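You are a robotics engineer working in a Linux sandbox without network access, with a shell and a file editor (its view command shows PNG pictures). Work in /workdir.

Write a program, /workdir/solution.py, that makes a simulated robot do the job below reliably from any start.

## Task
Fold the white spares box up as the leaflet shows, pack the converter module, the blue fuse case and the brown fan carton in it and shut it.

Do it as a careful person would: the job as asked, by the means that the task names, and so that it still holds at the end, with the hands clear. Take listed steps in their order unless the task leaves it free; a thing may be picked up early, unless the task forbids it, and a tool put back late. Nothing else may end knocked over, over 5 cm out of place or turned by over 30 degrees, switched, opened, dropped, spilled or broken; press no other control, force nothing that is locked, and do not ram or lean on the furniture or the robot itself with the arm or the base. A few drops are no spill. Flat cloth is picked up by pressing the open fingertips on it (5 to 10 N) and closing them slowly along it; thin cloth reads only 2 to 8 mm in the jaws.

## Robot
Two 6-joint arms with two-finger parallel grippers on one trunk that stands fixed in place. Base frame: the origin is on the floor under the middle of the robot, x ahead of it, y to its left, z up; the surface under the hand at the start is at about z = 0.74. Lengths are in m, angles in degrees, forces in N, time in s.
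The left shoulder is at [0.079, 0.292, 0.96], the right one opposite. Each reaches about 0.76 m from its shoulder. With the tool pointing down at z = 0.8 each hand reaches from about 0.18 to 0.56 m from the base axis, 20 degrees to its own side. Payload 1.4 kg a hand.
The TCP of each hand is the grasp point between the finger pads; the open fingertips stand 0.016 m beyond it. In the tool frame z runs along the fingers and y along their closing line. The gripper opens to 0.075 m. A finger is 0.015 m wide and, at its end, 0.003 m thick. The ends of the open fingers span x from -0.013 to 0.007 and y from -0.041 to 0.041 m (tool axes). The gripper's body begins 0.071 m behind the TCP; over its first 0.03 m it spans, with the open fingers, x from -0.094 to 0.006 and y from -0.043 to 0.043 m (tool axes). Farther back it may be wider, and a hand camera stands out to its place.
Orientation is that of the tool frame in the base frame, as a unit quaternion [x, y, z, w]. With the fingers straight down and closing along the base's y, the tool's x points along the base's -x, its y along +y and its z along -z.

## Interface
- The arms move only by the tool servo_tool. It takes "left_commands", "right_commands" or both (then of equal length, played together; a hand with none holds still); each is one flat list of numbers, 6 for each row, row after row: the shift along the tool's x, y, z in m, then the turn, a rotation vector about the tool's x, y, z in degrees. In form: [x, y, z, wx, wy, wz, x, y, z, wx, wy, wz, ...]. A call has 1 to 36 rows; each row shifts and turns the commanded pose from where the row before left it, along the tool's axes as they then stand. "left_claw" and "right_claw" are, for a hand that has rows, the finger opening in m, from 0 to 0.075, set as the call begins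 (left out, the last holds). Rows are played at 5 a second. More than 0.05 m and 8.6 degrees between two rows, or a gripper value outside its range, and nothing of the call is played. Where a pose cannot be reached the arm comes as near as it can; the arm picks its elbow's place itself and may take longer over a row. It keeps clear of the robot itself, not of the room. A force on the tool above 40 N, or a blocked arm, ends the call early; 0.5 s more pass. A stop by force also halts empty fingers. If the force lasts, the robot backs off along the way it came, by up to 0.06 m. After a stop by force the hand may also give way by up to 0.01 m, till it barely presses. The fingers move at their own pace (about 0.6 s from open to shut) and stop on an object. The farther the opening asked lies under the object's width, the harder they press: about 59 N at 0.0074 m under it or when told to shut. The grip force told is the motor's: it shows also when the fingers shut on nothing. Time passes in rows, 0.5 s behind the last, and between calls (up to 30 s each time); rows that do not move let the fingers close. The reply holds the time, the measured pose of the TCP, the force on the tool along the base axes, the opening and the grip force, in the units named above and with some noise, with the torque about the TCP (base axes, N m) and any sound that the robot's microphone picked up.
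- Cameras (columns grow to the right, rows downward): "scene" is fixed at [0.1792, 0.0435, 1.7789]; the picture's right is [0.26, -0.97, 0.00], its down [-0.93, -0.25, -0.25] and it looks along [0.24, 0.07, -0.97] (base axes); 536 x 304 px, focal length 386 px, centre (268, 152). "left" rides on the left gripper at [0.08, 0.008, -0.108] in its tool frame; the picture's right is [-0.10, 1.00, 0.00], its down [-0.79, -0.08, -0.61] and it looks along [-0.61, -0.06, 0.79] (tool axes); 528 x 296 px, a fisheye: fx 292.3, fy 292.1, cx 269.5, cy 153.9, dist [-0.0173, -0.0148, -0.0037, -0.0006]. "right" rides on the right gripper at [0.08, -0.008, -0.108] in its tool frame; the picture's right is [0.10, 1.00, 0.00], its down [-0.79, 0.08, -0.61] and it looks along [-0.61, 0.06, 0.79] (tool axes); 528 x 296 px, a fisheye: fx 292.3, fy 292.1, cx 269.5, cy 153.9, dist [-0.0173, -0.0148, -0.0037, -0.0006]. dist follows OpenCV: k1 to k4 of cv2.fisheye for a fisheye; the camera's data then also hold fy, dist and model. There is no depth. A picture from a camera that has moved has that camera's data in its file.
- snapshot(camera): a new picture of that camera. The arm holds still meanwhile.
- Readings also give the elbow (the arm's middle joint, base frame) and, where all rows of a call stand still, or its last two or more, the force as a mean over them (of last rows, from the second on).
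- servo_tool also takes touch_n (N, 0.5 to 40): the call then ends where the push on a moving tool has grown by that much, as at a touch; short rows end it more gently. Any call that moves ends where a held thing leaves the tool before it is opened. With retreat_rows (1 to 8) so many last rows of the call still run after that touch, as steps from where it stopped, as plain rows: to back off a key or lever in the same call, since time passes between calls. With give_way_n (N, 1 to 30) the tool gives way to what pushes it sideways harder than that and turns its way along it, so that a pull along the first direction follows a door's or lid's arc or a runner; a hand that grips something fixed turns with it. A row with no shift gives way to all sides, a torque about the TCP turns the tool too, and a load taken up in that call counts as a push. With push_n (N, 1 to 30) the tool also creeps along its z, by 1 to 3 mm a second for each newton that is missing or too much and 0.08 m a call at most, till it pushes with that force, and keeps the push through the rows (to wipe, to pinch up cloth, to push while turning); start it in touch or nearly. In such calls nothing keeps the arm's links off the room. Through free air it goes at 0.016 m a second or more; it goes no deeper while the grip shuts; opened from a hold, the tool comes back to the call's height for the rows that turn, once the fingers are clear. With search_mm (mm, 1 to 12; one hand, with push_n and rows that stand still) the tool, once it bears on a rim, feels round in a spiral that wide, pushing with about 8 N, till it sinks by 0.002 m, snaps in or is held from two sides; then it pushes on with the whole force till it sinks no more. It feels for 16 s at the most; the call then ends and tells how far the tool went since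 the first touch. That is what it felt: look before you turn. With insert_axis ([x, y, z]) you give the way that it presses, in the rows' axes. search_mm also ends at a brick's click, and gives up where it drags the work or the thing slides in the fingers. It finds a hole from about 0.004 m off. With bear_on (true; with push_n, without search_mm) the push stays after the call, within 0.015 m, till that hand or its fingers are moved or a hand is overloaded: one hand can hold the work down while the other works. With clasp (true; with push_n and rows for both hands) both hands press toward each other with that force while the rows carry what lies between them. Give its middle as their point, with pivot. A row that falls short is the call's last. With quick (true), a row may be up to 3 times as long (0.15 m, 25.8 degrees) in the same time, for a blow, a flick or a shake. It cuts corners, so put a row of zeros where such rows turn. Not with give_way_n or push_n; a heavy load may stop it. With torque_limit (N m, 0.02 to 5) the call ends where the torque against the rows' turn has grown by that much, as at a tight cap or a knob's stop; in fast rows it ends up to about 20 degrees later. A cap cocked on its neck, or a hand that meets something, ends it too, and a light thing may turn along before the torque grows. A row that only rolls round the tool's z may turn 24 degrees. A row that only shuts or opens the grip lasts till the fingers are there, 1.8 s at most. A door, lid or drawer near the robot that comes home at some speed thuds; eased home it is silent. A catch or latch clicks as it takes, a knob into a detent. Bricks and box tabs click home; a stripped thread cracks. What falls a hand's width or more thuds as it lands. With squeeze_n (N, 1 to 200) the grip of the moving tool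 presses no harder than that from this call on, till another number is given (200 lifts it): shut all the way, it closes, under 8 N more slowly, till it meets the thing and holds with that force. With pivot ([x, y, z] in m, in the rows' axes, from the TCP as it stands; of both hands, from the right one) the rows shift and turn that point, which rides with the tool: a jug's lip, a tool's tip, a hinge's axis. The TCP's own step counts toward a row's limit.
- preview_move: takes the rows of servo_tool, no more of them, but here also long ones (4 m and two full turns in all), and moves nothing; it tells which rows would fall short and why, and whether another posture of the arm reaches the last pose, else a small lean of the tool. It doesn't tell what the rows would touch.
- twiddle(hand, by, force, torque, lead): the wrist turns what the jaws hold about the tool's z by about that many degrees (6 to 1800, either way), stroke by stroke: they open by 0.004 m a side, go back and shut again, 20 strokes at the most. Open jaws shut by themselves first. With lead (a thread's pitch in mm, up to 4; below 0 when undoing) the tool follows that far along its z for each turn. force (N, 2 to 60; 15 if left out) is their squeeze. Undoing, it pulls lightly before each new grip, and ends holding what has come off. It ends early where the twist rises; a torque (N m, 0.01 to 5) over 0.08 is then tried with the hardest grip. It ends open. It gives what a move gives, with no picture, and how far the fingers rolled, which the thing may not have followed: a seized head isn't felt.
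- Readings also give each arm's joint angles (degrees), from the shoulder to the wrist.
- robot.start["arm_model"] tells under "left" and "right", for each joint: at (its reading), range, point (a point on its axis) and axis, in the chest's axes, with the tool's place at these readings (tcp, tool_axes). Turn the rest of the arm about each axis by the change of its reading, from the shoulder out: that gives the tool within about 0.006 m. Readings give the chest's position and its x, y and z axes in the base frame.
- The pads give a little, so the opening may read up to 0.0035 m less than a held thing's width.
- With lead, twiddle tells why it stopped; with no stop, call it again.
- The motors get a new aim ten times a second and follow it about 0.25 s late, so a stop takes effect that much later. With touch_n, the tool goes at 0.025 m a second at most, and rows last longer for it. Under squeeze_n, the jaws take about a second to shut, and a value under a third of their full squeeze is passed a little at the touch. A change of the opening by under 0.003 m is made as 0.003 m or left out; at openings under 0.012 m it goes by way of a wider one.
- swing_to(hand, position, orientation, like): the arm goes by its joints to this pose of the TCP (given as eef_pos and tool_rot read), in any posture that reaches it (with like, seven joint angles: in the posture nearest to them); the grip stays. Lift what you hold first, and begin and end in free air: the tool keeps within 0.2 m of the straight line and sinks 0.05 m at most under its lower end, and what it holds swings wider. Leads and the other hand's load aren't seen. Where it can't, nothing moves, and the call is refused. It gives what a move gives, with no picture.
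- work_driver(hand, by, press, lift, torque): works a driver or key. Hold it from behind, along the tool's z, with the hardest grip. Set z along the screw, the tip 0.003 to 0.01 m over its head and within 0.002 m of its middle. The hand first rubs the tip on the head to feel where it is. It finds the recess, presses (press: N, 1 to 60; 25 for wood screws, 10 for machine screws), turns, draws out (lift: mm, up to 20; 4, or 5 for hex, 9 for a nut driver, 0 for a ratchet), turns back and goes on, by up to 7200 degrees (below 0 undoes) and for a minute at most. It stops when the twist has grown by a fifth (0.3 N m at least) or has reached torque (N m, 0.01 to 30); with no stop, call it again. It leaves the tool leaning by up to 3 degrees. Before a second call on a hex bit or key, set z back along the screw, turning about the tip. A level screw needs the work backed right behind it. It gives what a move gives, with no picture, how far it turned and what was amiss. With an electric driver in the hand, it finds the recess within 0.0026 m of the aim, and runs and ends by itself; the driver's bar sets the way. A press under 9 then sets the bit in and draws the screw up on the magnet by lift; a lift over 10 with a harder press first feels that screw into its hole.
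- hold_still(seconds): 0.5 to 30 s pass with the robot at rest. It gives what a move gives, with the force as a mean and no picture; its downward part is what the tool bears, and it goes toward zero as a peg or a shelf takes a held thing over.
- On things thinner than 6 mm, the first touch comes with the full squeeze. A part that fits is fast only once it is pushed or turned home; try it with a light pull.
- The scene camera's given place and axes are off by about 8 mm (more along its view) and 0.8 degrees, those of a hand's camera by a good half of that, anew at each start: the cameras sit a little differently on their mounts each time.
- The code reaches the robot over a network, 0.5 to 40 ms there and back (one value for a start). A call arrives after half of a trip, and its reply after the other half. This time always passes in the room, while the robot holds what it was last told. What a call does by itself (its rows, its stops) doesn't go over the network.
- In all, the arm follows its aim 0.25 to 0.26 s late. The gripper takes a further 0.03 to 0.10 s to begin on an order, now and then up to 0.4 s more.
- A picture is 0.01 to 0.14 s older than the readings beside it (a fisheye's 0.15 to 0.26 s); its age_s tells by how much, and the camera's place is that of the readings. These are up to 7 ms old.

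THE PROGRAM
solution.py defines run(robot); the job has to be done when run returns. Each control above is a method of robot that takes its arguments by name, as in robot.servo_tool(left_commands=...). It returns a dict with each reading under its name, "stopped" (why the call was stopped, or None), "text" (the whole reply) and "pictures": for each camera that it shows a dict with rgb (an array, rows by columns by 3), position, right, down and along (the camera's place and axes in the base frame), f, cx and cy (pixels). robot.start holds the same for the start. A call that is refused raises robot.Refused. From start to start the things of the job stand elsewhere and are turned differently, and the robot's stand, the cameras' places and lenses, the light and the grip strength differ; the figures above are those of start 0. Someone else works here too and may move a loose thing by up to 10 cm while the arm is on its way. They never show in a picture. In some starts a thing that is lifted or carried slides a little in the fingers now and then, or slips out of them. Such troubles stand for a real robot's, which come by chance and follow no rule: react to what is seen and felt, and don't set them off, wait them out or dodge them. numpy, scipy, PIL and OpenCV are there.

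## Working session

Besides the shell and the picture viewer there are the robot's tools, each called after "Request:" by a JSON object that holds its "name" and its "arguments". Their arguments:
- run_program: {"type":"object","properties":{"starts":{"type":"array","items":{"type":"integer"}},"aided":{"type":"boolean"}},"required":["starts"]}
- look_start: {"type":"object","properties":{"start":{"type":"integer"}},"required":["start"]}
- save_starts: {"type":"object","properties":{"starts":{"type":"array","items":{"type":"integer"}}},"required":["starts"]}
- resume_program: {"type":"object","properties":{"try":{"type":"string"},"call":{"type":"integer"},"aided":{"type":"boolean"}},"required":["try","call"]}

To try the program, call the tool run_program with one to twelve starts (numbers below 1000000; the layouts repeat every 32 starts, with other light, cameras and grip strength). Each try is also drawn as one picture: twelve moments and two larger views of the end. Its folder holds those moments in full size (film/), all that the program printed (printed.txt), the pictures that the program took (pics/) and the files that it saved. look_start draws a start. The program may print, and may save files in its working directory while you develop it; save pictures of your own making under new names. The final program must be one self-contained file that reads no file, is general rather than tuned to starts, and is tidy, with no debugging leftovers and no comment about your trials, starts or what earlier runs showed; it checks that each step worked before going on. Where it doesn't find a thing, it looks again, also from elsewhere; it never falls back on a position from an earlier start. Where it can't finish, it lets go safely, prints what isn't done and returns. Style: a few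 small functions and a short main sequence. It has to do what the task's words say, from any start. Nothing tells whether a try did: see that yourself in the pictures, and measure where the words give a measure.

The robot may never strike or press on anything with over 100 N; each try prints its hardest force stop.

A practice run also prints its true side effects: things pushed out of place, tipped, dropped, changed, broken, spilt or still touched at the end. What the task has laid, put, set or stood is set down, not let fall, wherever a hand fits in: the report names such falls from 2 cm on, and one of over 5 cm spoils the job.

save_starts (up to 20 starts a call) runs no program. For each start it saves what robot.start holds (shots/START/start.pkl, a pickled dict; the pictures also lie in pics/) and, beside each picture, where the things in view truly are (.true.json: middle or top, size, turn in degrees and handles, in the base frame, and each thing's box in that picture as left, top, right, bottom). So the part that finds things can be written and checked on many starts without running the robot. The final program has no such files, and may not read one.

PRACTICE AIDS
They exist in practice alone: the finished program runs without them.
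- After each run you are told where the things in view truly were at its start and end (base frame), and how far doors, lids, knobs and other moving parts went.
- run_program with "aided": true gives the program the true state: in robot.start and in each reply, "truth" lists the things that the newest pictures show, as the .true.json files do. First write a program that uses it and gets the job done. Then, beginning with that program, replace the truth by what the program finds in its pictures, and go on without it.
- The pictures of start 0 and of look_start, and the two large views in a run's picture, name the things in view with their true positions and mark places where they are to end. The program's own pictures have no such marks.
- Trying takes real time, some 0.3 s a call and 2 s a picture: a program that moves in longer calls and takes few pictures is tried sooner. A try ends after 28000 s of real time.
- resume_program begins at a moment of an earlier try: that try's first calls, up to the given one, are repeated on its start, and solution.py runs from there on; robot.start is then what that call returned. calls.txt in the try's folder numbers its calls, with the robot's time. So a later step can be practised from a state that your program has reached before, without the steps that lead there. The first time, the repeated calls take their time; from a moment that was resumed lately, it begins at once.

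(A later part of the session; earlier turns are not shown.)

Request:
{"name": "run_program", "arguments": {"starts": [6,18,22], "aided": true}}

```text
start 6: the program ran to its end; ended at 199 s after 116 calls; force stops 0; side effects: none; picture: runs/081_start6/film.png
truly, at the start (base frame, m): white spares box middle [0.381, 0.34, 0.741], turned -29.0 degrees; converter module middle [0.519, -0.032, 0.749], turned -93.0 degrees; white spares box inside top [0.382, 0.342, 0.743], turned -29.0 degrees; blue fuse case middle [0.361, -0.171, 0.749], turned -147.0 degrees; brown fan carton middle [0.375, -0.019, 0.749], turned -35.0 degrees; white spares box front wall middle [0.329, 0.245, 0.741], turned to -0.0 degrees (shut 90.0, open 0.0); white spares box wall top middle [0.315, 0.219, 0.741], turned to -0.0 degrees (shut 90.0, open 0.0); white spares box inner wall middle [0.301, 0.193, 0.741], turned to -0.0 degrees (shut 90.0, open 0.0); white spares box left front ear middle [0.217, 0.307, 0.741], turned to -0.0 degrees (shut 90.0, open 0.0); white spares box right front ear middle [0.442, 0.185, 0.741], turned to -0.0 degrees (shut 90.0, open 0.0); white spares box left side middle [0.269, 0.402, 0.741], turned to 0.0 degrees (shut 90.0, open 0.0); white spares box right side middle [0.494, 0.279, 0.741], turned to 0.0 degrees (shut 90.0, open 0.0); white spares box back wall middle [0.433, 0.435, 0.741], turned to -0.0 degrees (shut 90.0, open 0.0); white spares box left back ear middle [0.32, 0.496, 0.741], turned to 0.0 degrees (shut 90.0, open 0.0); white spares box right back ear middle [0.545, 0.374, 0.741], turned to 0.0 degrees (shut 90.0, open 0.0); leaflet middle [0.684, 0.256, 0.873], turned -101.0 degrees
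truly, at the end (base frame, m): white spares box middle [0.396, 0.251, 0.742], turned -2.0 degrees; converter module middle [0.519, -0.032, 0.749], turned -93.0 degrees; white spares box inside top [0.396, 0.253, 0.743], turned -2.0 degrees; blue fuse case middle [0.361, -0.171, 0.749], turned -147.0 degrees; brown fan carton middle [0.375, -0.019, 0.749], turned -35.0 degrees; white spares box left front ear middle [0.264, 0.148, 0.742], turned to 0.0 degrees (shut 90.0, open 0.0); white spares box left side middle [0.268, 0.256, 0.742], turned to 0.0 degrees (shut 90.0, open 0.0); white spares box front wall middle [0.392, 0.143, 0.742], turned to 0.0 degrees (shut 90.0, open 0.0); white spares box wall top middle [0.391, 0.113, 0.742], turned to 0.0 degrees (shut 90.0, open 0.0); white spares box inner wall middle [0.39, 0.084, 0.742], turned to 0.0 degrees (shut 90.0, open 0.0); white spares box left lid wing middle [0.285, 0.47, 0.742], turned to 0.0 degrees (shut 90.0, open 0.0); white spares box left back ear middle [0.271, 0.363, 0.742], turned to 0.2 degrees (shut 90.0, open 0.0); white spares box lid middle [0.403, 0.462, 0.741], turned to 0.0 degrees (shut 90.0, open 0.0); white spares box back wall middle [0.399, 0.36, 0.742], turned to -0.0 degrees (shut 90.0, open 0.0); white spares box lid flap middle [0.406, 0.561, 0.742], turned to 0.0 degrees (shut 90.0, open 0.0); white spares box right front ear middle [0.52, 0.14, 0.742], turned to 0.2 degrees (shut 90.0, open 0.0)
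truly, parts that move: white spares box front wall turns from 90 (shut) to 0 (open) degrees: -0 at the start, -0 to -0 on the way, 0 at the end; white spares box wall top turns from 90 (shut) to 0 (open) degrees: -0 at the start, -0 to -0 on the way, 0 at the end; white spares box inner wall turns from 90 (shut) to 0 (open) degrees: -0 at the start, -0 to -0 on the way, 0 at the end; white spares box left front ear turns from 90 (shut) to 0 (open) degrees: -0 at the start, -0 to -0 on the way, 0 at the end; white spares box right front ear turns from 90 (shut) to 0 (open) degrees: -0 at the start, -0 to 0.2 on the way, 0.2 at the end; white spares box left side turns from 90 (shut) to 0 (open) degrees: 0 at the start, 0 to 0 on the way, 0 at the end; white spares box right side turns from 90 (shut) to 0 (open) degrees: 0 at the start, 0 to 0.1 on the way, 0.1 at the end; white spares box back wall turns from 90 (shut) to 0 (open) degrees: -0 at the start, -0 to 0.1 on the way, -0 at the end

start 18: the program ran to its end; ended at 240 s after 129 calls; force stops 0; side effects: none; picture: runs/081_start18/film.png
truly, at the start (base frame, m): white spares box middle [0.455, 0.14, 0.741], turned -30.0 degrees; converter module middle [0.678, 0.03, 0.749], turned -93.0 degrees; white spares box inside top [0.456, 0.141, 0.743], turned -30.0 degrees; blue fuse case middle [0.359, -0.141, 0.749], turned -110.0 degrees; brown fan carton middle [0.497, -0.165, 0.749], turned 82.0 degrees; white spares box inner wall middle [0.371, -0.005, 0.741], turned to -0.0 degrees (shut 90.0, open 0.0); white spares box left front ear middle [0.291, 0.111, 0.741], turned to -0.0 degrees (shut 90.0, open 0.0); white spares box left side middle [0.344, 0.204, 0.741],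 turned to 0.0 degrees (shut 90.0, open 0.0); white spares box wall top middle [0.386, 0.02, 0.741], turned to -0.0 degrees (shut 90.0, open 0.0); white spares box front wall middle [0.401, 0.046, 0.741], turned to -0.0 degrees (shut 90.0, open 0.0); white spares box left back ear middle [0.398, 0.297, 0.741], turned to 0.0 degrees (shut 90.0, open 0.0); white spares box right front ear middle [0.512, -0.017, 0.741], turned to -0.0 degrees (shut 90.0, open 0.0); white spares box back wall middle [0.509, 0.234, 0.741], turned to -0.0 degrees (shut 90.0, open 0.0); white spares box left lid wing middle [0.461, 0.384, 0.741], turned to 0.0 degrees (shut 90.0, open 0.0); white spares box right side middle [0.566, 0.076, 0.741], turned to 0.0 degrees (shut 90.0, open 0.0); white spares box lid middle [0.561, 0.323, 0.741], turned to 0.0 degrees (shut 90.0, open 0.0)
truly, at the end (base frame, m): white spares box middle [0.394, 0.234, 0.741], turned 1.0 degrees; converter module middle [0.697, 0.111, 0.749], turned -91.0 degrees; white spares box inside top [0.394, 0.236, 0.743], turned 1.0 degrees; blue fuse case middle [0.359, -0.141, 0.749], turned -110.0 degrees; brown fan carton middle [0.497, -0.165, 0.749], turned 82.0 degrees; white spares box left front ear middle [0.267, 0.125, 0.742], turned to 0.1 degrees (shut 90.0, open 0.0); white spares box left side middle [0.266, 0.233, 0.742], turned to 0.1 degrees (shut 90.0, open 0.0); white spares box front wall middle [0.395, 0.126, 0.742], turned to 0.0 degrees (shut 90.0, open 0.0); white spares box wall top middle [0.396, 0.096, 0.742], turned to 0.0 degrees (shut 90.0, open 0.0); white spares box inner wall middle [0.396, 0.067, 0.742], turned to 0.0 degrees (shut 90.0, open 0.0); white spares box left back ear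 middle [0.264, 0.34, 0.742], turned to 0.1 degrees (shut 90.0, open 0.0); white spares box back wall middle [0.392, 0.342, 0.741], turned to 0.0 degrees (shut 90.0, open 0.0); white spares box right front ear middle [0.523, 0.128, 0.742], turned to 0.0 degrees (shut 90.0, open 0.0); white spares box left lid wing middle [0.274, 0.447, 0.742], turned to 0.0 degrees (shut 90.0, open 0.0); white spares box right side middle [0.522, 0.236, 0.742], turned to 0.1 degrees (shut 90.0, open 0.0); white spares box lid middle [0.391, 0.445, 0.741], turned to -0.0 degrees (shut 90.0, open 0.0)
truly, parts that move: white spares box inner wall turns from 90 (shut) to 0 (open) degrees: -0 at the start, -0 to -0 on the way, 0 at the end; white spares box left front ear turns from 90 (shut) to 0 (open) degrees: -0 at the start, -0 to 0.1 on the way, 0.1 at the end; white spares box left side turns from 90 (shut) to 0 (open) degrees: 0 at the start, 0 to 0.1 on the way, 0.1 at the end; white spares box wall top turns from 90 (shut) to 0 (open) degrees: -0 at the start, -0 to -0 on the way, 0 at the end; white spares box front wall turns from 90 (shut) to 0 (open) degrees: -0 at the start, -0 to 0.1 on the way, 0 at the end; white spares box left back ear turns from 90 (shut) to 0 (open) degrees: 0 at the start, 0 to 0.1 on the way, 0.1 at the end; white spares box right front ear turns from 90 (shut) to 0 (open) degrees: -0 at the start, -0 to -0 on the way, 0 at the end; white spares box back wall turns from 90 (shut) to 0 (open) degrees: -0 at the start, -0 to -0 on the way, 0 at the end

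start 22: the program ran to its end; ended at 1432 s after 651 calls; force stops 4, the hardest at 40 N; side effects: sp box inner is still touched; picture: runs/081_start22/film.png
truly, at the start (base frame, m): white spares box middle [0.504, 0.164, 0.741], turned -172.0 degrees; converter module middle [0.584, -0.33, 0.749], turned -4.0 degrees; white spares box inside top [0.504, 0.163, 0.743], turned -172.0 degrees; blue fuse case middle [0.383, -0.219, 0.749], turned 83.0 degrees; brown fan carton middle [0.595, -0.24, 0.749], turned 97.0 degrees; white spares box right back ear middle [0.391, 0.041, 0.741], turned to 0.0 degrees (shut 90.0, open 0.0); white spares box right side middle [0.377, 0.147, 0.741], turned to 0.0 degrees (shut 90.0, open 0.0); white spares box right lid wing middle [0.415, -0.064, 0.741], turned to 0.0 degrees (shut 90.0, open 0.0); white spares box right front ear middle [0.363, 0.254, 0.741], turned to -0.0 degrees (shut 90.0, open 0.0); white spares box back wall middle [0.518, 0.057, 0.741], turned to -0.0 degrees (shut 90.0, open 0.0); white spares box lid middle [0.531, -0.045, 0.741], turned to 0.0 degrees (shut 90.0, open 0.0); white spares box front wall middle [0.489, 0.272, 0.741], turned to -0.0 degrees (shut 90.0, open 0.0); white spares box lid flap middle [0.544, -0.143, 0.741], turned to 0.0 degrees (shut 90.0, open 0.0); white spares box wall top middle [0.486, 0.301, 0.741], turned to -0.0 degrees (shut 90.0, open 0.0); white spares box inner wall middle [0.482, 0.33, 0.741], turned to -0.0 degrees (shut 90.0, open 0.0); white spares box left back ear middle [0.645, 0.074, 0.741], turned to 0.0 degrees (shut 90.0, open 0.0)
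truly, at the end (base frame, m): white spares box middle [0.414, 0.266, 0.742], turned -6.0 degrees; converter module middle [0.584, -0.33, 0.749], turned -4.0 degrees; white spares box inside top [0.414, 0.268, 0.743], turned -6.0 degrees; blue fuse case middle [0.383, -0.219, 0.749], turned 83.0 degrees; brown fan carton middle [0.595, -0.24, 0.749], turned 97.0 degrees; white spares box inner wall middle [0.397, 0.1, 0.741], turned to 0.2 degrees (shut 90.0, open 0.0); white spares box wall top middle [0.4, 0.129, 0.741], turned to -0.2 degrees (shut 90.0, open 0.0); white spares box front wall middle [0.403, 0.158, 0.741], turned to 0.1 degrees (shut 90.0, open 0.0); white spares box left back ear middle [0.338, 0.353, 0.777], turned to 88.6 degrees (shut 90.0, open 0.0); white spares box left side middle [0.303, 0.277, 0.766], turned to 69.1 degrees (shut 90.0, open 0.0); white spares box left front ear middle [0.292, 0.17, 0.766], turned to -0.8 degrees (shut 90.0, open 0.0); white spares box back wall middle [0.424, 0.374, 0.742], turned to -0.2 degrees (shut 90.0, open 0.0); white spares box right front ear middle [0.492, 0.178, 0.778], turned to 86.1 degrees (shut 90.0, open 0.0); white spares box right back ear middle [0.508, 0.339, 0.778], turned to 84.0 degrees (shut 90.0, open 0.0); white spares box left lid wing middle [0.318, 0.491, 0.742], turned to 0.0 degrees (shut 90.0, open 0.0); white spares box lid middle [0.434, 0.477, 0.741], turned to 0.2 degrees (shut 90.0, open 0.0)
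truly, parts that move: white spares box right back ear turns from 90 (shut) to 0 (open) degrees: 0 at the start, -0.9 to 141.4 on the way, 84 at the end; white spares box right side turns from 90 (shut) to 0 (open) degrees: 0 at the start, 0 to 132.9 on the way, 63.8 at the end; white spares box right lid wing turns from 90 (shut) to 0 (open) degrees: 0 at the start, 0 to 0.7 on the way, 0.4 at the end; white spares box right front ear turns from 90 (shut) to 0 (open) degrees: -0 at the start, -0.9 to 146.1 on the way, 86.1 at the end; white spares box back wall turns from 90 (shut) to 0 (open) degrees: -0 at the start, -0.3 to 1.2 on the way, -0.2 at the end; white spares box lid turns from 90 (shut) to 0 (open) degrees: 0 at the start, -1.7 to 0.2 on the way, 0.2 at the end; white spares box front wall turns from 90 (shut) to 0 (open) degrees: -0 at the start, -4.7 to 0.6 on the way, 0.1 at the end; white spares box lid flap turns from 90 (shut) to 0 (open) degrees: 0 at the start, 0 to 0 on the way, 0 at the end
```

```bash
cd /workdir; for i in 6 18 22; do echo == $i; cat runs/081_start$i/out.txt | sed 's/err \[[^]]*\]//; s/ (hand on something outside)//; s/(the readings are from after the stop)//' | cut -c1-150 | head -60; done
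```

```text
== 6
table 165.0 550.0
converter [501. -34.  88.]/[519. -32. -93.] blue [ 353. -171.   34.]/[ 361. -171. -147.] brown None/[375. -19. -35.]
## 29 survey t=62 real 42 
31 slide [361. 343. -28.] [310 290]
46 turn [321. 298. -30.] 30 True [363. 356.  -5.]
48 slide [357. 369. -11.] [310 290]
64 turn [322. 304. -14.] 14 True [315. 305.   0.]
65 slide [306. 308.  -2.] [380 250]
75 slide [365. 261.  -1.] [380 250]
## 85 shifted t=144 real 101 
TROUBLE the brown fan carton is not to be found
== 18
table 265.0 750.0
converter [655.  25.  85.]/[678.  30. -93.] blue [ 346. -140.   71.]/[ 359. -141. -110.] brown [ 484. -163.   -8.]/[ 497. -165.   82.]
## 29 survey t=62 real 42 
31 slide [445. 146. -29.] [395. 190.]
47 turn [412. 174. -31.] 31 True [401. 178.  -6.]
57 turn [387. 183. -10.] 10 True [382. 183.   0.]
59 slide [375. 177.  -2.] [380 250]
68 slide [378. 234.   1.] [380 250]
## 77 shifted t=137 real 93 
80 drag converter module [663.  35.] [ 560. -245.]
TROUBLE the converter module is not to be found
== 22
table 275.0 675.0
converter [ 582. -334.   -4.]/[ 584. -330.   -4.] blue [ 381. -222.   83.]/[ 383. -219.   83.] brown [ 594. -245.    7.]/[ 595. -240.   97.]
## 28 survey t=57 real 40 
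30 slide [ 508.  161. -172.] [375. 240.]
40 l see [(44, 0.28), (199, 0.97)] [ 434.  209. -168.]  
48 turn [ 434.  206. -169.] -191 True [422. 207. 166.]
58 turn [405. 205. 169.] -169 True [382. 215. 144.]
60 slide [359. 217. 148.] [375. 240.]
77 turn [371. 234. 149.] -149 True [415. 192. 124.]
87 turn [420. 187. 127.] -127 True [444. 132. 102.]
89 slide [452. 111. 101.] [405. 190.]
104 turn [414. 180. 103.] -103 True [415. 119.  78.]
112 turn [415. 135.  88.] -88 True [400.  76.  63.]
121 turn [397.  94.  73.] -73 True [368.  41.  48.]
123 slide [368.  32.  51.] [375. 190.]
141 turn [376. 157.  62.] -62 True [337. 111.  37.]
143 slide [325. 110.  40.] [405. 190.]
162 turn [393. 167.  48.] -48 True [343. 132.  23.]
164 slide [331. 133.  24.] [375. 190.]
181 turn [365. 172.  30.] -30 True [308. 154.   5.]
183 slide [295. 156.   6.] [375. 190.]
200 turn [360. 178.  12.] -12 True [331. 175.  -0.]
202 slide [325. 176.   0.] [380 250]
219 turn [370. 232.   6.] -6 True [355. 232.  -0.]
221 slide [350. 232.  -0.] [380 250]
## 231 shifted t=395 real 260 
converter [ 582. -334.   -4.]/[ 584. -330.   -4.] blue [ 381. -222.   83.]/[ 383. -219.   83.] brown [ 590. -244.    6.]/[ 595. -240.   97.]
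## 235 gathered t=405 real 266 
250 l see [(119, 0.91)] [378. 242.   0.]  sR 9/11
257 STOP stopped in row 6 (left hand): the force on the tool passed its limit at 40 N  ['fold_up:1132', 'ratchet:1095', 'go:732']
263 l see [(121, 0.91)] [375. 243.   0.]  sR 22/22
274 STOP stopped in row 1 (left hand): the force on the tool passed its limit at 40 N  ['fold_up:1132', 'ratchet:1099', 'go:732']
278 l see [(99, 0.81)] [387. 238.   1.]  sR 14/12
293 l see [(105, 0.85)] [404. 232.   3.]  sR 13/10
304 STOP stopped (left hand): the force on the tool passed its limit at 40 N  ['rest:14', 'fold_up:1132', 'ratchet:1097']
309 l see [(97, 0.91)] [427. 227.   5.]  sR 12/10
325 l see [(86, 0.88)] [429. 228.   5.]  sR 16/20
341 l see [(85, 0.9)] [430. 232.   5.]  sR 31/29
353 STOP stopped in row 2 (left hand): the force on the tool passed its limit at 40 N  ['fold_up:1132', 'ratchet:1099', 'go:732']
357 l see [(120, 0.92)] [416. 238.   5.]  sR 36/36
373 l see [(114, 0.91)] [410. 239.   5.]  sR 73/73
385 STOP stopped in row 2 (left hand): the arm was blocked ['fold_up:1134', 'overfold:1114', 'go:732']
393 l see [(95, 0.84)] [391. 243.   4.]  sR 93/77
## 393 side+ t=735 real 489 sR 77
395 slide [384. 238.   3.] [420 250]
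417 turn [413. 246.   5.] -5 True [402. 246.   0.]
419 slide [387. 251.  -2.] [420 250]
448 l see [(85, 1.0)] [412. 247.  -2.]  sL 13/14
464 l see [(84, 0.99)] [411. 248.  -2.]  sL 28/27
480 l see [(88, 1.0)] [410. 248.  -2.]  sL 40/40
496 l see [(85, 0.96)] [407. 249.  -2.]  sL 73/74
516 l MISS [(42, 1.0), (42, 1.0), (42, 1.0), (42, 1.0), (42, 1.0), (42, 1.0)] [407. 249.  -2.]  sL 73/80
518 l see [(188, 0.78)] [404. 248.  -2.]  sL 111/80
520 l see [(82, 0.8)] [401. 250.  -2.]  sL 113/80
## 520 side- t=992 real 676 sR 76 sL 80
522 slide [404. 249.  -2.] [400 270]
## 534 shifted t=1009 real 688 sR 76 sL 80
555 l see [(129, 0.91)] [404. 264.  -2.]  ebR 35/84
569 l see [(137, 0.84)] [415. 262.  -5.]  ebR 100/84
583 l see [(76, 0.9)] [418. 265.  -6.]  efR 34/84
```

```bash
cd /workdir; ls; wc src/*; cat solution.py; cat dev/wrap.py
```

```text
dev
geo.py
last.sh
pics
runs
shots
solution.py
src
start0
v
  161   647  5124 src/a_geo.py
  194  1275  9599 src/b_box.py
  113   761  5917 src/bb_table.py
  278  1566 13557 src/c_arm.py
  146   784  6813 src/d_rig.py
  172  1122  8083 src/e_move.py
  119   782  5439 src/f_fold.py
   88   453  3720 src/g_front.py
  135   717  5680 src/h_pack.py
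 1406  8107 63932 total
exec(open('/workdir/dev/wrap.py').read())
def run(robot):
    try: main(robot)
    except Trouble as t: print('TROUBLE',t)
    except Exception: print(traceback.format_exc())
    finally: dump()
def main(robot):
    rig=Rig(robot)
    survey(rig); print('table',rig.table.edge,rig.table.far); parts(rig); save(rig,'survey')
    rest(rig)
def rest(rig):
    shift_box(rig,max(380,rig.table.edge+45),250); save(rig,'shifted'); rig.left.park()
    gather_parts(rig); parts(rig); save(rig,'gathered')
    fold_up(rig,'side+',80); save(rig,'side+')
    shift_box(rig,max(420,rig.table.edge+115),250)
    fold_up(rig,'side-',80); save(rig,'side-')
    shift_box(rig,max(400,rig.table.edge+80),270); save(rig,'shifted')
    fold_ears(rig); save(rig,'ears')
    shift_box(rig,max(400,rig.table.edge+80),176); save(rig,'shifted')
    fold_front(rig); rig.scene(); save(rig,'front')
    shift_box(rig,max(385,rig.table.edge+45),50); fold_up(rig,'wing+',90); save(rig,'wing+')
    shift_box(rig,max(415,rig.table.edge+90),50)
    for n,a in(('wing-',90),('flap',78)): fold_up(rig,n,a); save(rig,n)
    raise_lid(rig); save(rig,'lid')
    for p,s in zip(rig.parts,SLOTS): pack(rig,p,*s); parts(rig); save(rig,'packed')
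    shut_lid(rig); rig.scene(); save(rig,'shut')
exec(open('/workdir/dev/lib.py').read())
import traceback
OUT=open('out.txt','w',buffering=1); _print=print
def print(*a): _print(*a,file=OUT)
TRUTH={}; LOG=[]; PICS=[]; N=[0]; FRESH=set(); T0=time.time(); VERB=[0]
def note(r):
    if r.get('truth') is not None: FRESH.clear()
    for t in r.get('truth') or []:
        k=SHORT.get(t['name'],t['name']); TRUTH[k]=t; FRESH.add(k)
def tang(keys=None,fresh=True): return ' '.join('%s %.0f'%(k,t['now']) for k,t in TRUTH.items() if 'now' in t and (k in keys.split() if keys else abs(t['now'])>1.5) and (k in FRESH or not fresh))
_call=Rig.call
def call(self,tool,**kw):
    r=_call(self,tool,**kw); N[0]+=1; note(r)
    st=r.get('stopped') or ' '.join(k+str(v)[:150] for k,v in r.items() if 'out of reach' in k)
    if st: print(N[0],'STOP',st.split(';')[0][:200],[f.name+':%d'%f.lineno for f in traceback.extract_stack()[-5:-2]])
    LOG.append(dict(n=N[0],tool=tool,kw={k:v for k,v in kw.items() if 'commands' not in k},r={k:v for k,v in r.items() if k not in('pictures','text','truth')},poses=[h.pose for h in self.hands],cmds=[h.command for h in self.hands],
        ang={k:t['now'] for k,t in TRUTH.items() if 'now' in t and k in FRESH},box=TRUTH.get('box'),frame=self.frame,by=[f.name for f in traceback.extract_stack()[-7:-1]]))
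    if tool=='snapshot':
        c=kw['camera']; h={h.name:h for h in self.hands}.get(c)
        PICS.append(dict(n=N[0],cam=c,data=r['pictures'][c],camera=None if h is None else h.pose@h.mount,pose=None if h is None else h.pose,gap=h and h.gap,white=h and h.white,truth={k:TRUTH[k] for k in FRESH},frame=self.frame,angles=dict(self.angles)))
    return r
Rig.call=call
_fit=fit_box; FITS=[]
def fit_box(*a,**k):
    r=_fit(*a,**k); FITS.append(r); return r
_see=Rig.see
def see(self,picture,creases=(),**k):
    FITS.clear(); ok=_see(self,picture,creases,**k); PICS[-1].update(ok=ok,creases=creases,fit=FITS[-1]); e=''; bad=not ok or len(FITS)>(2 if creases else 1)
    if 'box' in FRESH:
        d=to_vector(inv(tframe(TRUTH['box']))@self.frame); e='err '+str(d)
        w=['%s %.0f/%.0f'%(ABB[n],a,TRUTH[ABB[n]]['now']) for n,a in self.angles.items() if ABB[n] in FRESH and (abs(a-TRUTH[ABB[n]]['now'])>4 or n in [c[0] for c in creases])]
        e+=' '+' '.join(w)
    else: e=' '.join('%s %.0f'%(ABB[c[0]],self.angles[c[0]]) for c in creases)
    if bad or creases or VERB[0]: print(N[0],PICS[-1]['cam'][0],'see' if ok else 'MISS',[(f[2],round(float(f[3]),2)) for f in FITS[-(9 if bad else 1):]],np.round(place_of(self.frame)),e)
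    return ok
Rig.see=see
def save(rig,tag):
    robot=rig.robot; rig.robot=None; rd=rig.readings; rig.readings=None
    st=dict(rig={k:v for k,v in rig.__dict__.items() if k not in('left','right','hands','parts','table')},table=rig.table and rig.table.__dict__,parts=[p.pose for p in rig.parts],hands=[{k:v for k,v in h.__dict__.items() if k not in('rig','arm')} for h in rig.hands],arms=[h.arm.__dict__ for h in rig.hands],n=N[0],truth=TRUTH)
    pickle.dump(st,open('state_%d.pkl'%N[0],'wb')); rig.robot=robot; rig.readings=rd
    print('##',N[0],tag,'t=%.0f real %.0f'%(rd['clock'],time.time()-T0),tang(fresh=False))
def restore(robot,run,n):
    st=pickle.load(open(glob.glob('/workdir/runs/%s*/state_%d.pkl'%(run,n))[0],'rb')); rig=Rig.__new__(Rig); rig.__dict__.update(st['rig']); rig.robot=robot; rig.hands=[]
    rig.table=Table.__new__(Table); rig.table.__dict__.update(st['table']); rig.parts=spare_parts()
    for p,T in zip(rig.parts,st['parts']): p.pose=T
    for d,a in zip(st['hands'],st['arms']):
        h=Hand.__new__(Hand); h.__dict__.update(d); h.rig=rig; h.arm=Arm.__new__(Arm); h.arm.__dict__.update(a); rig.hands.append(h)
    rig.left,rig.right=rig.hands; N[0]=n; TRUTH.update(st['truth']); rig.readings=robot.start; note(robot.start)
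    if 'clock' not in robot.start: rig.readings=[l['r'] for l in pickle.load(open(glob.glob('/workdir/runs/%s*/log.pkl'%run)[0],'rb'))['log'] if l['n']<=n and 'clock' in l['r']][-1]
    return rig
def dump():
    for p in PICS:
        p['data']=dict(p['data']); p['data']['rgb']=cv2.imencode('.png',p['data']['rgb'])[1]
    pickle.dump(dict(log=LOG,pics=PICS),open('log.pkl','wb'))
def parts(rig):
    o=[]
    for p in rig.parts:
        t=TRUTH.get(p.name); o.append('%s %s/%s'%(p.name.split()[0],None if p.pose is None else np.round(place_of(p.pose)),t and np.round([t['centre'][0]*1000,t['centre'][1]*1000,t['yaw']])))
    print(*o)
_drag=drag
def drag(rig,part,spot): print(N[0],'drag',part.name,np.round(part.pose[:2,3]),spot[:2]); _drag(rig,part,spot)
_slide=slide_box
def slide_box(rig,spot): print(N[0],'slide',np.round(place_of(rig.frame)),np.round(spot)); _slide(rig,spot)
_turn=turn_box
def turn_box(rig,d): a=place_of(rig.frame); r=_turn(rig,d); print(N[0],'turn',np.round(a),round(d),r,np.round(place_of(rig.frame))); return r
```

```bash
cd /workdir; cat src/a_geo.py src/b_box.py
```

```text
"""Fold the white spares box as its leaflet shows, pack the three spare parts in it and shut it.

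Lengths are in mm and angles in degrees. The box frame lies on the table under the middle of the
box's floor, y toward the lid. A '+' in a panel's name means the +x side, away from the robot.
"""
import itertools
import re

import cv2
import numpy as np
from scipy.ndimage import map_coordinates
from scipy.optimize import least_squares, minimize
from scipy.spatial.transform import Rotation

TABLE = 740.0   # height of the table top
CARD = 3.0      # thickness of the card
TIP = 15.4      # from the TCP to the fingertips
OPEN = 75.0     # widest opening of the fingers
X, Y, Z = np.eye(3)


class Trouble(Exception):
    """A step that can't be finished."""


# ---------------------------------------------------------------- geometry

def sin(degrees):
    return np.sin(np.radians(degrees))


def cos(degrees):
    return np.cos(np.radians(degrees))


def bearing(v):
    return np.degrees(np.arctan2(v[1], v[0]))


def wrap(degrees):
    return (degrees + 180) % 360 - 180


def unit(v):
    return v / (np.linalg.norm(v, axis=-1, keepdims=True) + 1e-12)


def rot(axis, degrees):
    return cv2.Rodrigues(np.asarray(axis, float) * np.radians(degrees))[0]


def square(axes):
    """Rounded axes made exactly square."""
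    return Rotation.from_matrix(axes).as_matrix()


def pose(position, axes=np.eye(3)):
    T = np.eye(4)
    T[:3, :3], T[:3, 3] = axes, position
    return T


def inv(T):
    return pose(-T[:3, :3].T @ T[:3, 3], T[:3, :3].T)


def apply(T, points):
    return np.asarray(points, float) @ T[:3, :3].T + T[:3, 3]


def turn_about(point, axis, degrees):
    R = rot(axis, degrees)
    return pose(point - R @ point, R)


def from_vector(v):
    """A pose from its shift and its rotation vector."""
    return pose(v[:3], rot(v[3:6], 1))


def to_vector(T):
    return np.r_[T[:3, 3], np.degrees(Rotation.from_matrix(T[:3, :3]).as_rotvec())]


def on_table(x, y, yaw=0.0):
    return pose([x, y, TABLE], rot(Z, yaw))


def place_of(T):
    """x, y and yaw of a pose."""
    return np.array([T[0, 3], T[1, 3], bearing(T[:, 0])])


def raised(T, height):
    return pose([0, 0, height]) @ T


def pointing(camera, lean=0.0, toward=None):
    """Tool axes: the camera at that bearing, the fingers down but for a lean toward a bearing."""
    down = rot(Z, camera) @ np.diag([1.0, -1.0, -1.0])
    toward = camera + 180 if toward is None else toward
    return rot([sin(toward), -cos(toward), 0], lean) @ down


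def tip_at(point, axes, tip=(0, 0, TIP)):
    """The pose of the TCP that has a point of the tool at a given place."""
    return pose(np.asarray(point, float) - axes @ tip, axes)


# ---------------------------------------------------------------- pictures

class Picture:
    """A picture with the pose and the lens of its camera."""

    def __init__(self, data, camera=None, white=None):
        self.data = data
        axes = np.column_stack([data['right'], data['down'], data['along']])
        given = pose(np.array(data['position']) * 1000, square(axes))
        self.camera = given if camera is None else camera
        self.focal = np.array([data['f'], data.get('fy', data['f'])])
        self.centre = np.array([data['cx'], data['cy']])
        rgb = data['rgb'].astype(np.float32) + 1
        lowest = rgb.min(axis=2)
        self.white = np.median(rgb[lowest >= np.percentile(lowest, 96)], axis=0) if white is None else white
        self.rgb = rgb / self.white
        self.free = np.zeros(rgb.shape[:2], np.uint8)
        self.free[8:-8, 8:-8] = 1

    def cover(self, corners):
        """Take what a convex body hides out of the free part of the picture."""
        a, b = np.array(list(itertools.combinations(corners, 2))).transpose(1, 0, 2)
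        hull = cv2.convexHull(self.project(np.linspace(a, b, 6)).reshape(-1, 2).astype(np.int32))
        cv2.fillConvexPoly(self.free, hull, 0)
        cv2.polylines(self.free, [hull], True, 0, 5)

    def shows(self, pixels):
        return map_coordinates(self.free, [pixels[..., 1], pixels[..., 0]], order=0) > 0

    def project(self, points):
        P = apply(inv(self.camera), points)
        if self.data.get('model') == 'fisheye':
            r = np.hypot(P[..., 0], P[..., 1]) + 1e-9
            t = np.minimum(np.arctan2(r, P[..., 2]), 1.45)
            scale = t * np.polyval([*self.data['dist'][::-1], 1], t * t) / r
        else:
            scale = 1 / np.maximum(P[..., 2], 1.0)
        return P[..., :2] * scale[..., None] * self.focal + self.centre

    def colours(self, pixels):
        """Red, green and blue as parts of white; zero outside the picture."""
        at = [pixels[..., 1], pixels[..., 0]]
        return [map_coordinates(self.rgb[..., c], at, order=1) for c in range(3)]

    def kinds(self, blur):
        """A map of the picture: 1 on white card, -1 on wood, 0 on anything else."""
        r, _, b = np.moveaxis(self.rgb, 2, 0)
        card = (b > 0.72 * r) & (b > 0.42)
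        wood = (b < 0.64 * r) & (r > 0.3)
        return cv2.GaussianBlur(card.astype(np.float32) - wood, (0, 0), blur)


# ---------------------------------------------------------------- the box and how it is seen

def blank():
    """Each panel's parent and outline on the flat blank: anticlockwise, the crease first."""
    def band(y0, half0, y1, half1):
        return np.sign(y1 - y0) * np.array([(-half0, 0), (half0, 0), (half1, 0), (-half1, 0)]) + \
            np.outer([y0, y0, y1, y1], [0, 1])

    def mirrored(outline, sx, sy=1):
        outline = np.array(outline) * (sx, sy)
        return outline if sx * sy > 0 else np.roll(outline[::-1], 2, axis=0)

    side = [(101.5, 78.2), (101.5, -78.2), (155, -78.2), (155, 78.2)]
    ear = [(105, 78.2), (153, 78.2), (153, 118.7), (143, 138.8), (105, 138.8)]
    wing = [(97, 282.8), (97, 141), (108.4, 144.5), (121, 155), (131.8, 170.3), (142.6, 190.5), (142.6, 265)]
    panels = {'floor': (None, band(-81.5, 101.5, 81.5, 101.5)),
              'front': ('floor', band(-81.5, 102.7, -134.5, 102.7)),
              'top': ('front', band(-134.5, 99.2, -141.3, 99)),
              'inner': ('top', band(-141.3, 99, -193.3, 96.1)),
              'back': ('floor', band(81.5, 101.7, 134.7, 101.7)),
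              'lid': ('back', band(134.7, 98, 287.5, 98)),
              'flap': ('lid', band(287.5, 93.3, 334.2, 81))}
    for sx, s in ((1, '+'), (-1, '-')):
        panels['side' + s] = ('floor', mirrored(side, sx))
        panels['front ear' + s] = ('side' + s, mirrored(ear, sx, -1))
        panels['back ear' + s] = ('side' + s, mirrored(ear, sx))
        panels['wing' + s] = ('lid', mirrored(wing, sx))
    return panels


PANELS = blank()
NAMES = list(PANELS)


def within(outline, points, margin=0.0):
    """Which points lie in a convex anticlockwise outline."""
    along = unit(np.roll(outline, -1, axis=0) - outline)
    off = points[..., None, :2] - outline
    return (along[:, 0] * off[..., 1] - along[:, 1] * off[..., 0] > -margin).all(axis=-1)


def rim_points():
    """Points round all panels: place, outward direction, own panel, and the panel across a crease or -1."""
    rows = []
    for k, (_, outline) in enumerate(PANELS.values()):
        for a, b in zip(outline, np.roll(outline, -1, axis=0)):
            count, along = int(np.linalg.norm(b - a) / 5), unit(b - a)
            rows += [(*(a + (b - a) * (i + 0.5) / count), CARD / 2, along[1], -along[0], 0, k)
                     for i in range(count)]
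    rows = np.array(rows)
    points, outward, owner = rows[:, :3], rows[:, 3:6], rows[:, 6].astype(int)
    across = np.full(len(rows), -1)
    for k, (_, outline) in enumerate(PANELS.values()):
        across[within(outline, points + outward)] = k
    points[(points[:, 1] < -193) & (np.abs(np.abs(points[:, 0]) - 55.5) < 17.5), 1] -= 2.9   # the tabs
    return points, outward, owner, across


RIM, OUTWARD, OWNER, ACROSS = rim_points()


def folded(angles):
    """Each panel's pose, from the flat blank to the box frame."""
    poses = {'floor': np.eye(4)}
    for name in NAMES[1:]:
        parent, (a, b, *_) = PANELS[name]
        poses[name] = poses[parent] @ turn_about(np.r_[a, CARD / 2], np.r_[unit(b - a), 0], angles[name])
    return np.array(list(poses.values()))


def carried(poses, owner, points):
    return np.einsum('nij,nj->ni', poses[owner, :3, :3], points) + poses[owner, :3, 3]


class Edges:
    """The edges of white faces that a camera should see against something darker or a brown cut edge."""

    def __init__(self, picture, frame, angles, leave_out=()):
        poses = frame @ folded(angles)
        eye = picture.camera[:3, 3]
        points = carried(poses, OWNER, RIM)
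        ray = unit(points - eye)
        normal = poses[OWNER, :3, 2]
        outward = np.einsum('nij,nj->ni', poses[OWNER, :3, :3], OUTWARD)
        facing = -(ray * normal).sum(1)
        hidden, backed = np.zeros((2, len(RIM)), bool)
        for k, T in enumerate(poses):
            start, way = apply(inv(T), eye), (points - eye) @ T[:3, :3]
            t = (CARD / 2 - start[2]) / (way[:, 2] + 1e-9)
            hit = within(PANELS[NAMES[k]][1], start + way * t[:, None], 3.5) & (OWNER != k) & (ACROSS != k)
            hidden |= hit & (t > 0) & (t < 0.995)
            backed |= hit & (t >= 0.995)
        fold = (ACROSS >= 0) & (facing * (ray * poses[ACROSS, :3, 2]).sum(1) > 0.01)
        cut = ACROSS < 0
        rim_shows = cut & ((ray * outward).sum(1) < -0.35)
        clear = (cut | fold) & ~backed
        keep = (clear | rim_shows) & ~hidden & (np.abs(facing) > 0.15) & ~np.isin(OWNER, leave_out)
        keep &= picture.shows(picture.project(points))
        self.owner, self.outward, self.clear = OWNER[keep], OUTWARD[keep], clear[keep]
        self.local = (RIM + np.where(cut[:, None], np.outer(np.sign(facing), Z), OUTWARD) * CARD / 2)[keep]

    def points(self, frame, angles, out=0.0):
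        return carried(frame @ folded(angles), self.owner, self.local + out * self.outward)

    def find(self, picture, frame, angles, reach):
        """Per edge point: whether a white edge is found within reach (pixels), where, its normal,
        and whether anything bright lies there at all."""
        poses = frame @ folded(angles)
        at, beside = (picture.project(carried(poses, self.owner, self.local + d))
                      for d in (0, np.cross(Z, self.outward)))
        normal = unit(beside - at)[:, ::-1] * (1, -1)
        beyond = picture.project(carried(poses, self.owner, self.local + self.outward))
        normal *= np.sign(((beyond - at) * normal).sum(1))[:, None]
        steps = np.arange(-reach - 2.5, reach + 2.6, 0.5)
        pixels = at[:, None] + normal[:, None] * steps[:, None]
        r, _, b = picture.colours(pixels)
        paleness = b / (r + 1e-3)
        drop = b[:, 3:-7] - b[:, 7:-3]
        inner, outer = np.s_[:, 1:-9], np.s_[:, 9:-1]
        good = (paleness[inner] > 0.62) & (b[inner] > 0.25) & (drop > 0.07) & picture.shows(pixels)[outer]
        good &= (paleness[inner] > paleness[outer] + 0.12) | (b[outer] < 0.55 * b[inner])
        score = good * np.minimum(drop, 0.2 + drop / 10) * np.exp(-0.5 * (steps[5:-5] / reach) ** 2)
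        rows, best = np.arange(len(at)), score.argmax(1)
        near = np.abs(np.arange(drop.shape[1]) - best[:, None]) <= 3
        weight = near * np.maximum(drop - drop[rows, best, None] / 2, 1e-6)
        shift = (weight * steps[5:-5]).sum(1) / weight.sum(1)
        return good[rows, best], at + normal * shift[:, None], normal, r[:, len(steps) // 2] > 0.4


def search_place(picture, frame, angles, reach, swing, step):
    """The pose within reach and swing of the given one where the box's outline fits the picture best."""
    edges = Edges(picture, frame, angles)
    kinds = picture.kinds(2.0)
    pairs = np.array([edges.points(np.eye(4), angles, out * step)[edges.clear][::2] for out in (-0.7, 0.7)])
    line = np.arange(-reach, reach + 1, step)
    shifts = np.array(list(itertools.product(line, line, [0])))
    best = (-np.inf, frame)
    for yaw in np.arange(-swing, swing + 1, step / 2.5):
        turned = frame @ pose([0, 0, 0], rot(Z, yaw))
        pixels = picture.project(apply(turned, pairs) + shifts[:, None, None])
        seen = map_coordinates(kinds, [pixels[..., 1], pixels[..., 0]], order=0)
        score = (np.minimum(seen[:, 0], -seen[:, 1]) + 0.3 * (seen[:, 0] - seen[:, 1])).sum(1)
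        best = max(best, (score.max(), pose(shifts[score.argmax()]) @ turned), key=lambda b: b[0])
    return best[1]


def search_angle(picture, frame, angles, name, low, high):
    """The angle of one crease, from low to high, that the picture bears out best."""
    def evidence(angle):
        trial = {**angles, name: angle}
        edges = Edges(picture, frame, trial, [k for k in range(len(NAMES)) if k not in branch(name)])
        found, _, _, bright = edges.find(picture, frame, trial, 2.5)
        return found.sum() - 0.4 * (bright & ~found).sum() - abs(angle - angles[name]) / 20
    return max(np.arange(low, high + 1, 2.5), key=evidence)


def branch(name):
    """The numbers of a panel and of all that hang on it."""
    return [NAMES.index(name)] + [k for child, (parent, _) in PANELS.items() if parent == name
                                  for k in branch(child)]


def fit_box(picture, frame, angles, reaches, leave_out=(), tilt=1.0):
    """Fit the box's pose and its folded creases to a picture.

    Gives the pose, the angles, the number of edge points that agree and their share of those expected.
    """
    free = [name for name in NAMES[1:] if angles[name] != 0]
    spread = np.r_[12, 12, 5 * tilt, tilt, tilt, 4, [4] * len(free)]
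    pivot = pose(apply(inv(frame), apply(picture.camera, [0, 0, 200])) * (1, 1, 0))

    def state(v):
        bent = {name: angles[name] + d for name, d in zip(free, v[6:])}
        return frame @ pivot @ from_vector(v) @ inv(pivot), {**angles, **bent}

    def misfit(v):
        off = ((picture.project(edges.points(*state(v))) - seen) * normal).sum(1)[found]
        return np.r_[off / (1 + reach / 5), v / spread]

    v = np.zeros(len(spread))
    for reach in reaches:
        edges = Edges(picture, *state(v), leave_out)
        found, seen, normal, bright = edges.find(picture, *state(v), reach)
        count = found.sum()

        def loss(z):
            rho = np.array([z, np.ones_like(z), np.zeros_like(z)])
            rho[:, :count] = np.log1p(2 * z[:count]) / 2, 1 / (1 + 2 * z[:count]), 0 * z[:count]
            return rho
        v = least_squares(misfit, v, loss=loss, x_scale=spread, max_nfev=5).x
    agree = int((np.abs(misfit(v)[:count]) < 1).sum())
    return *state(v), agree, agree / max(1, (found | bright).sum())
```

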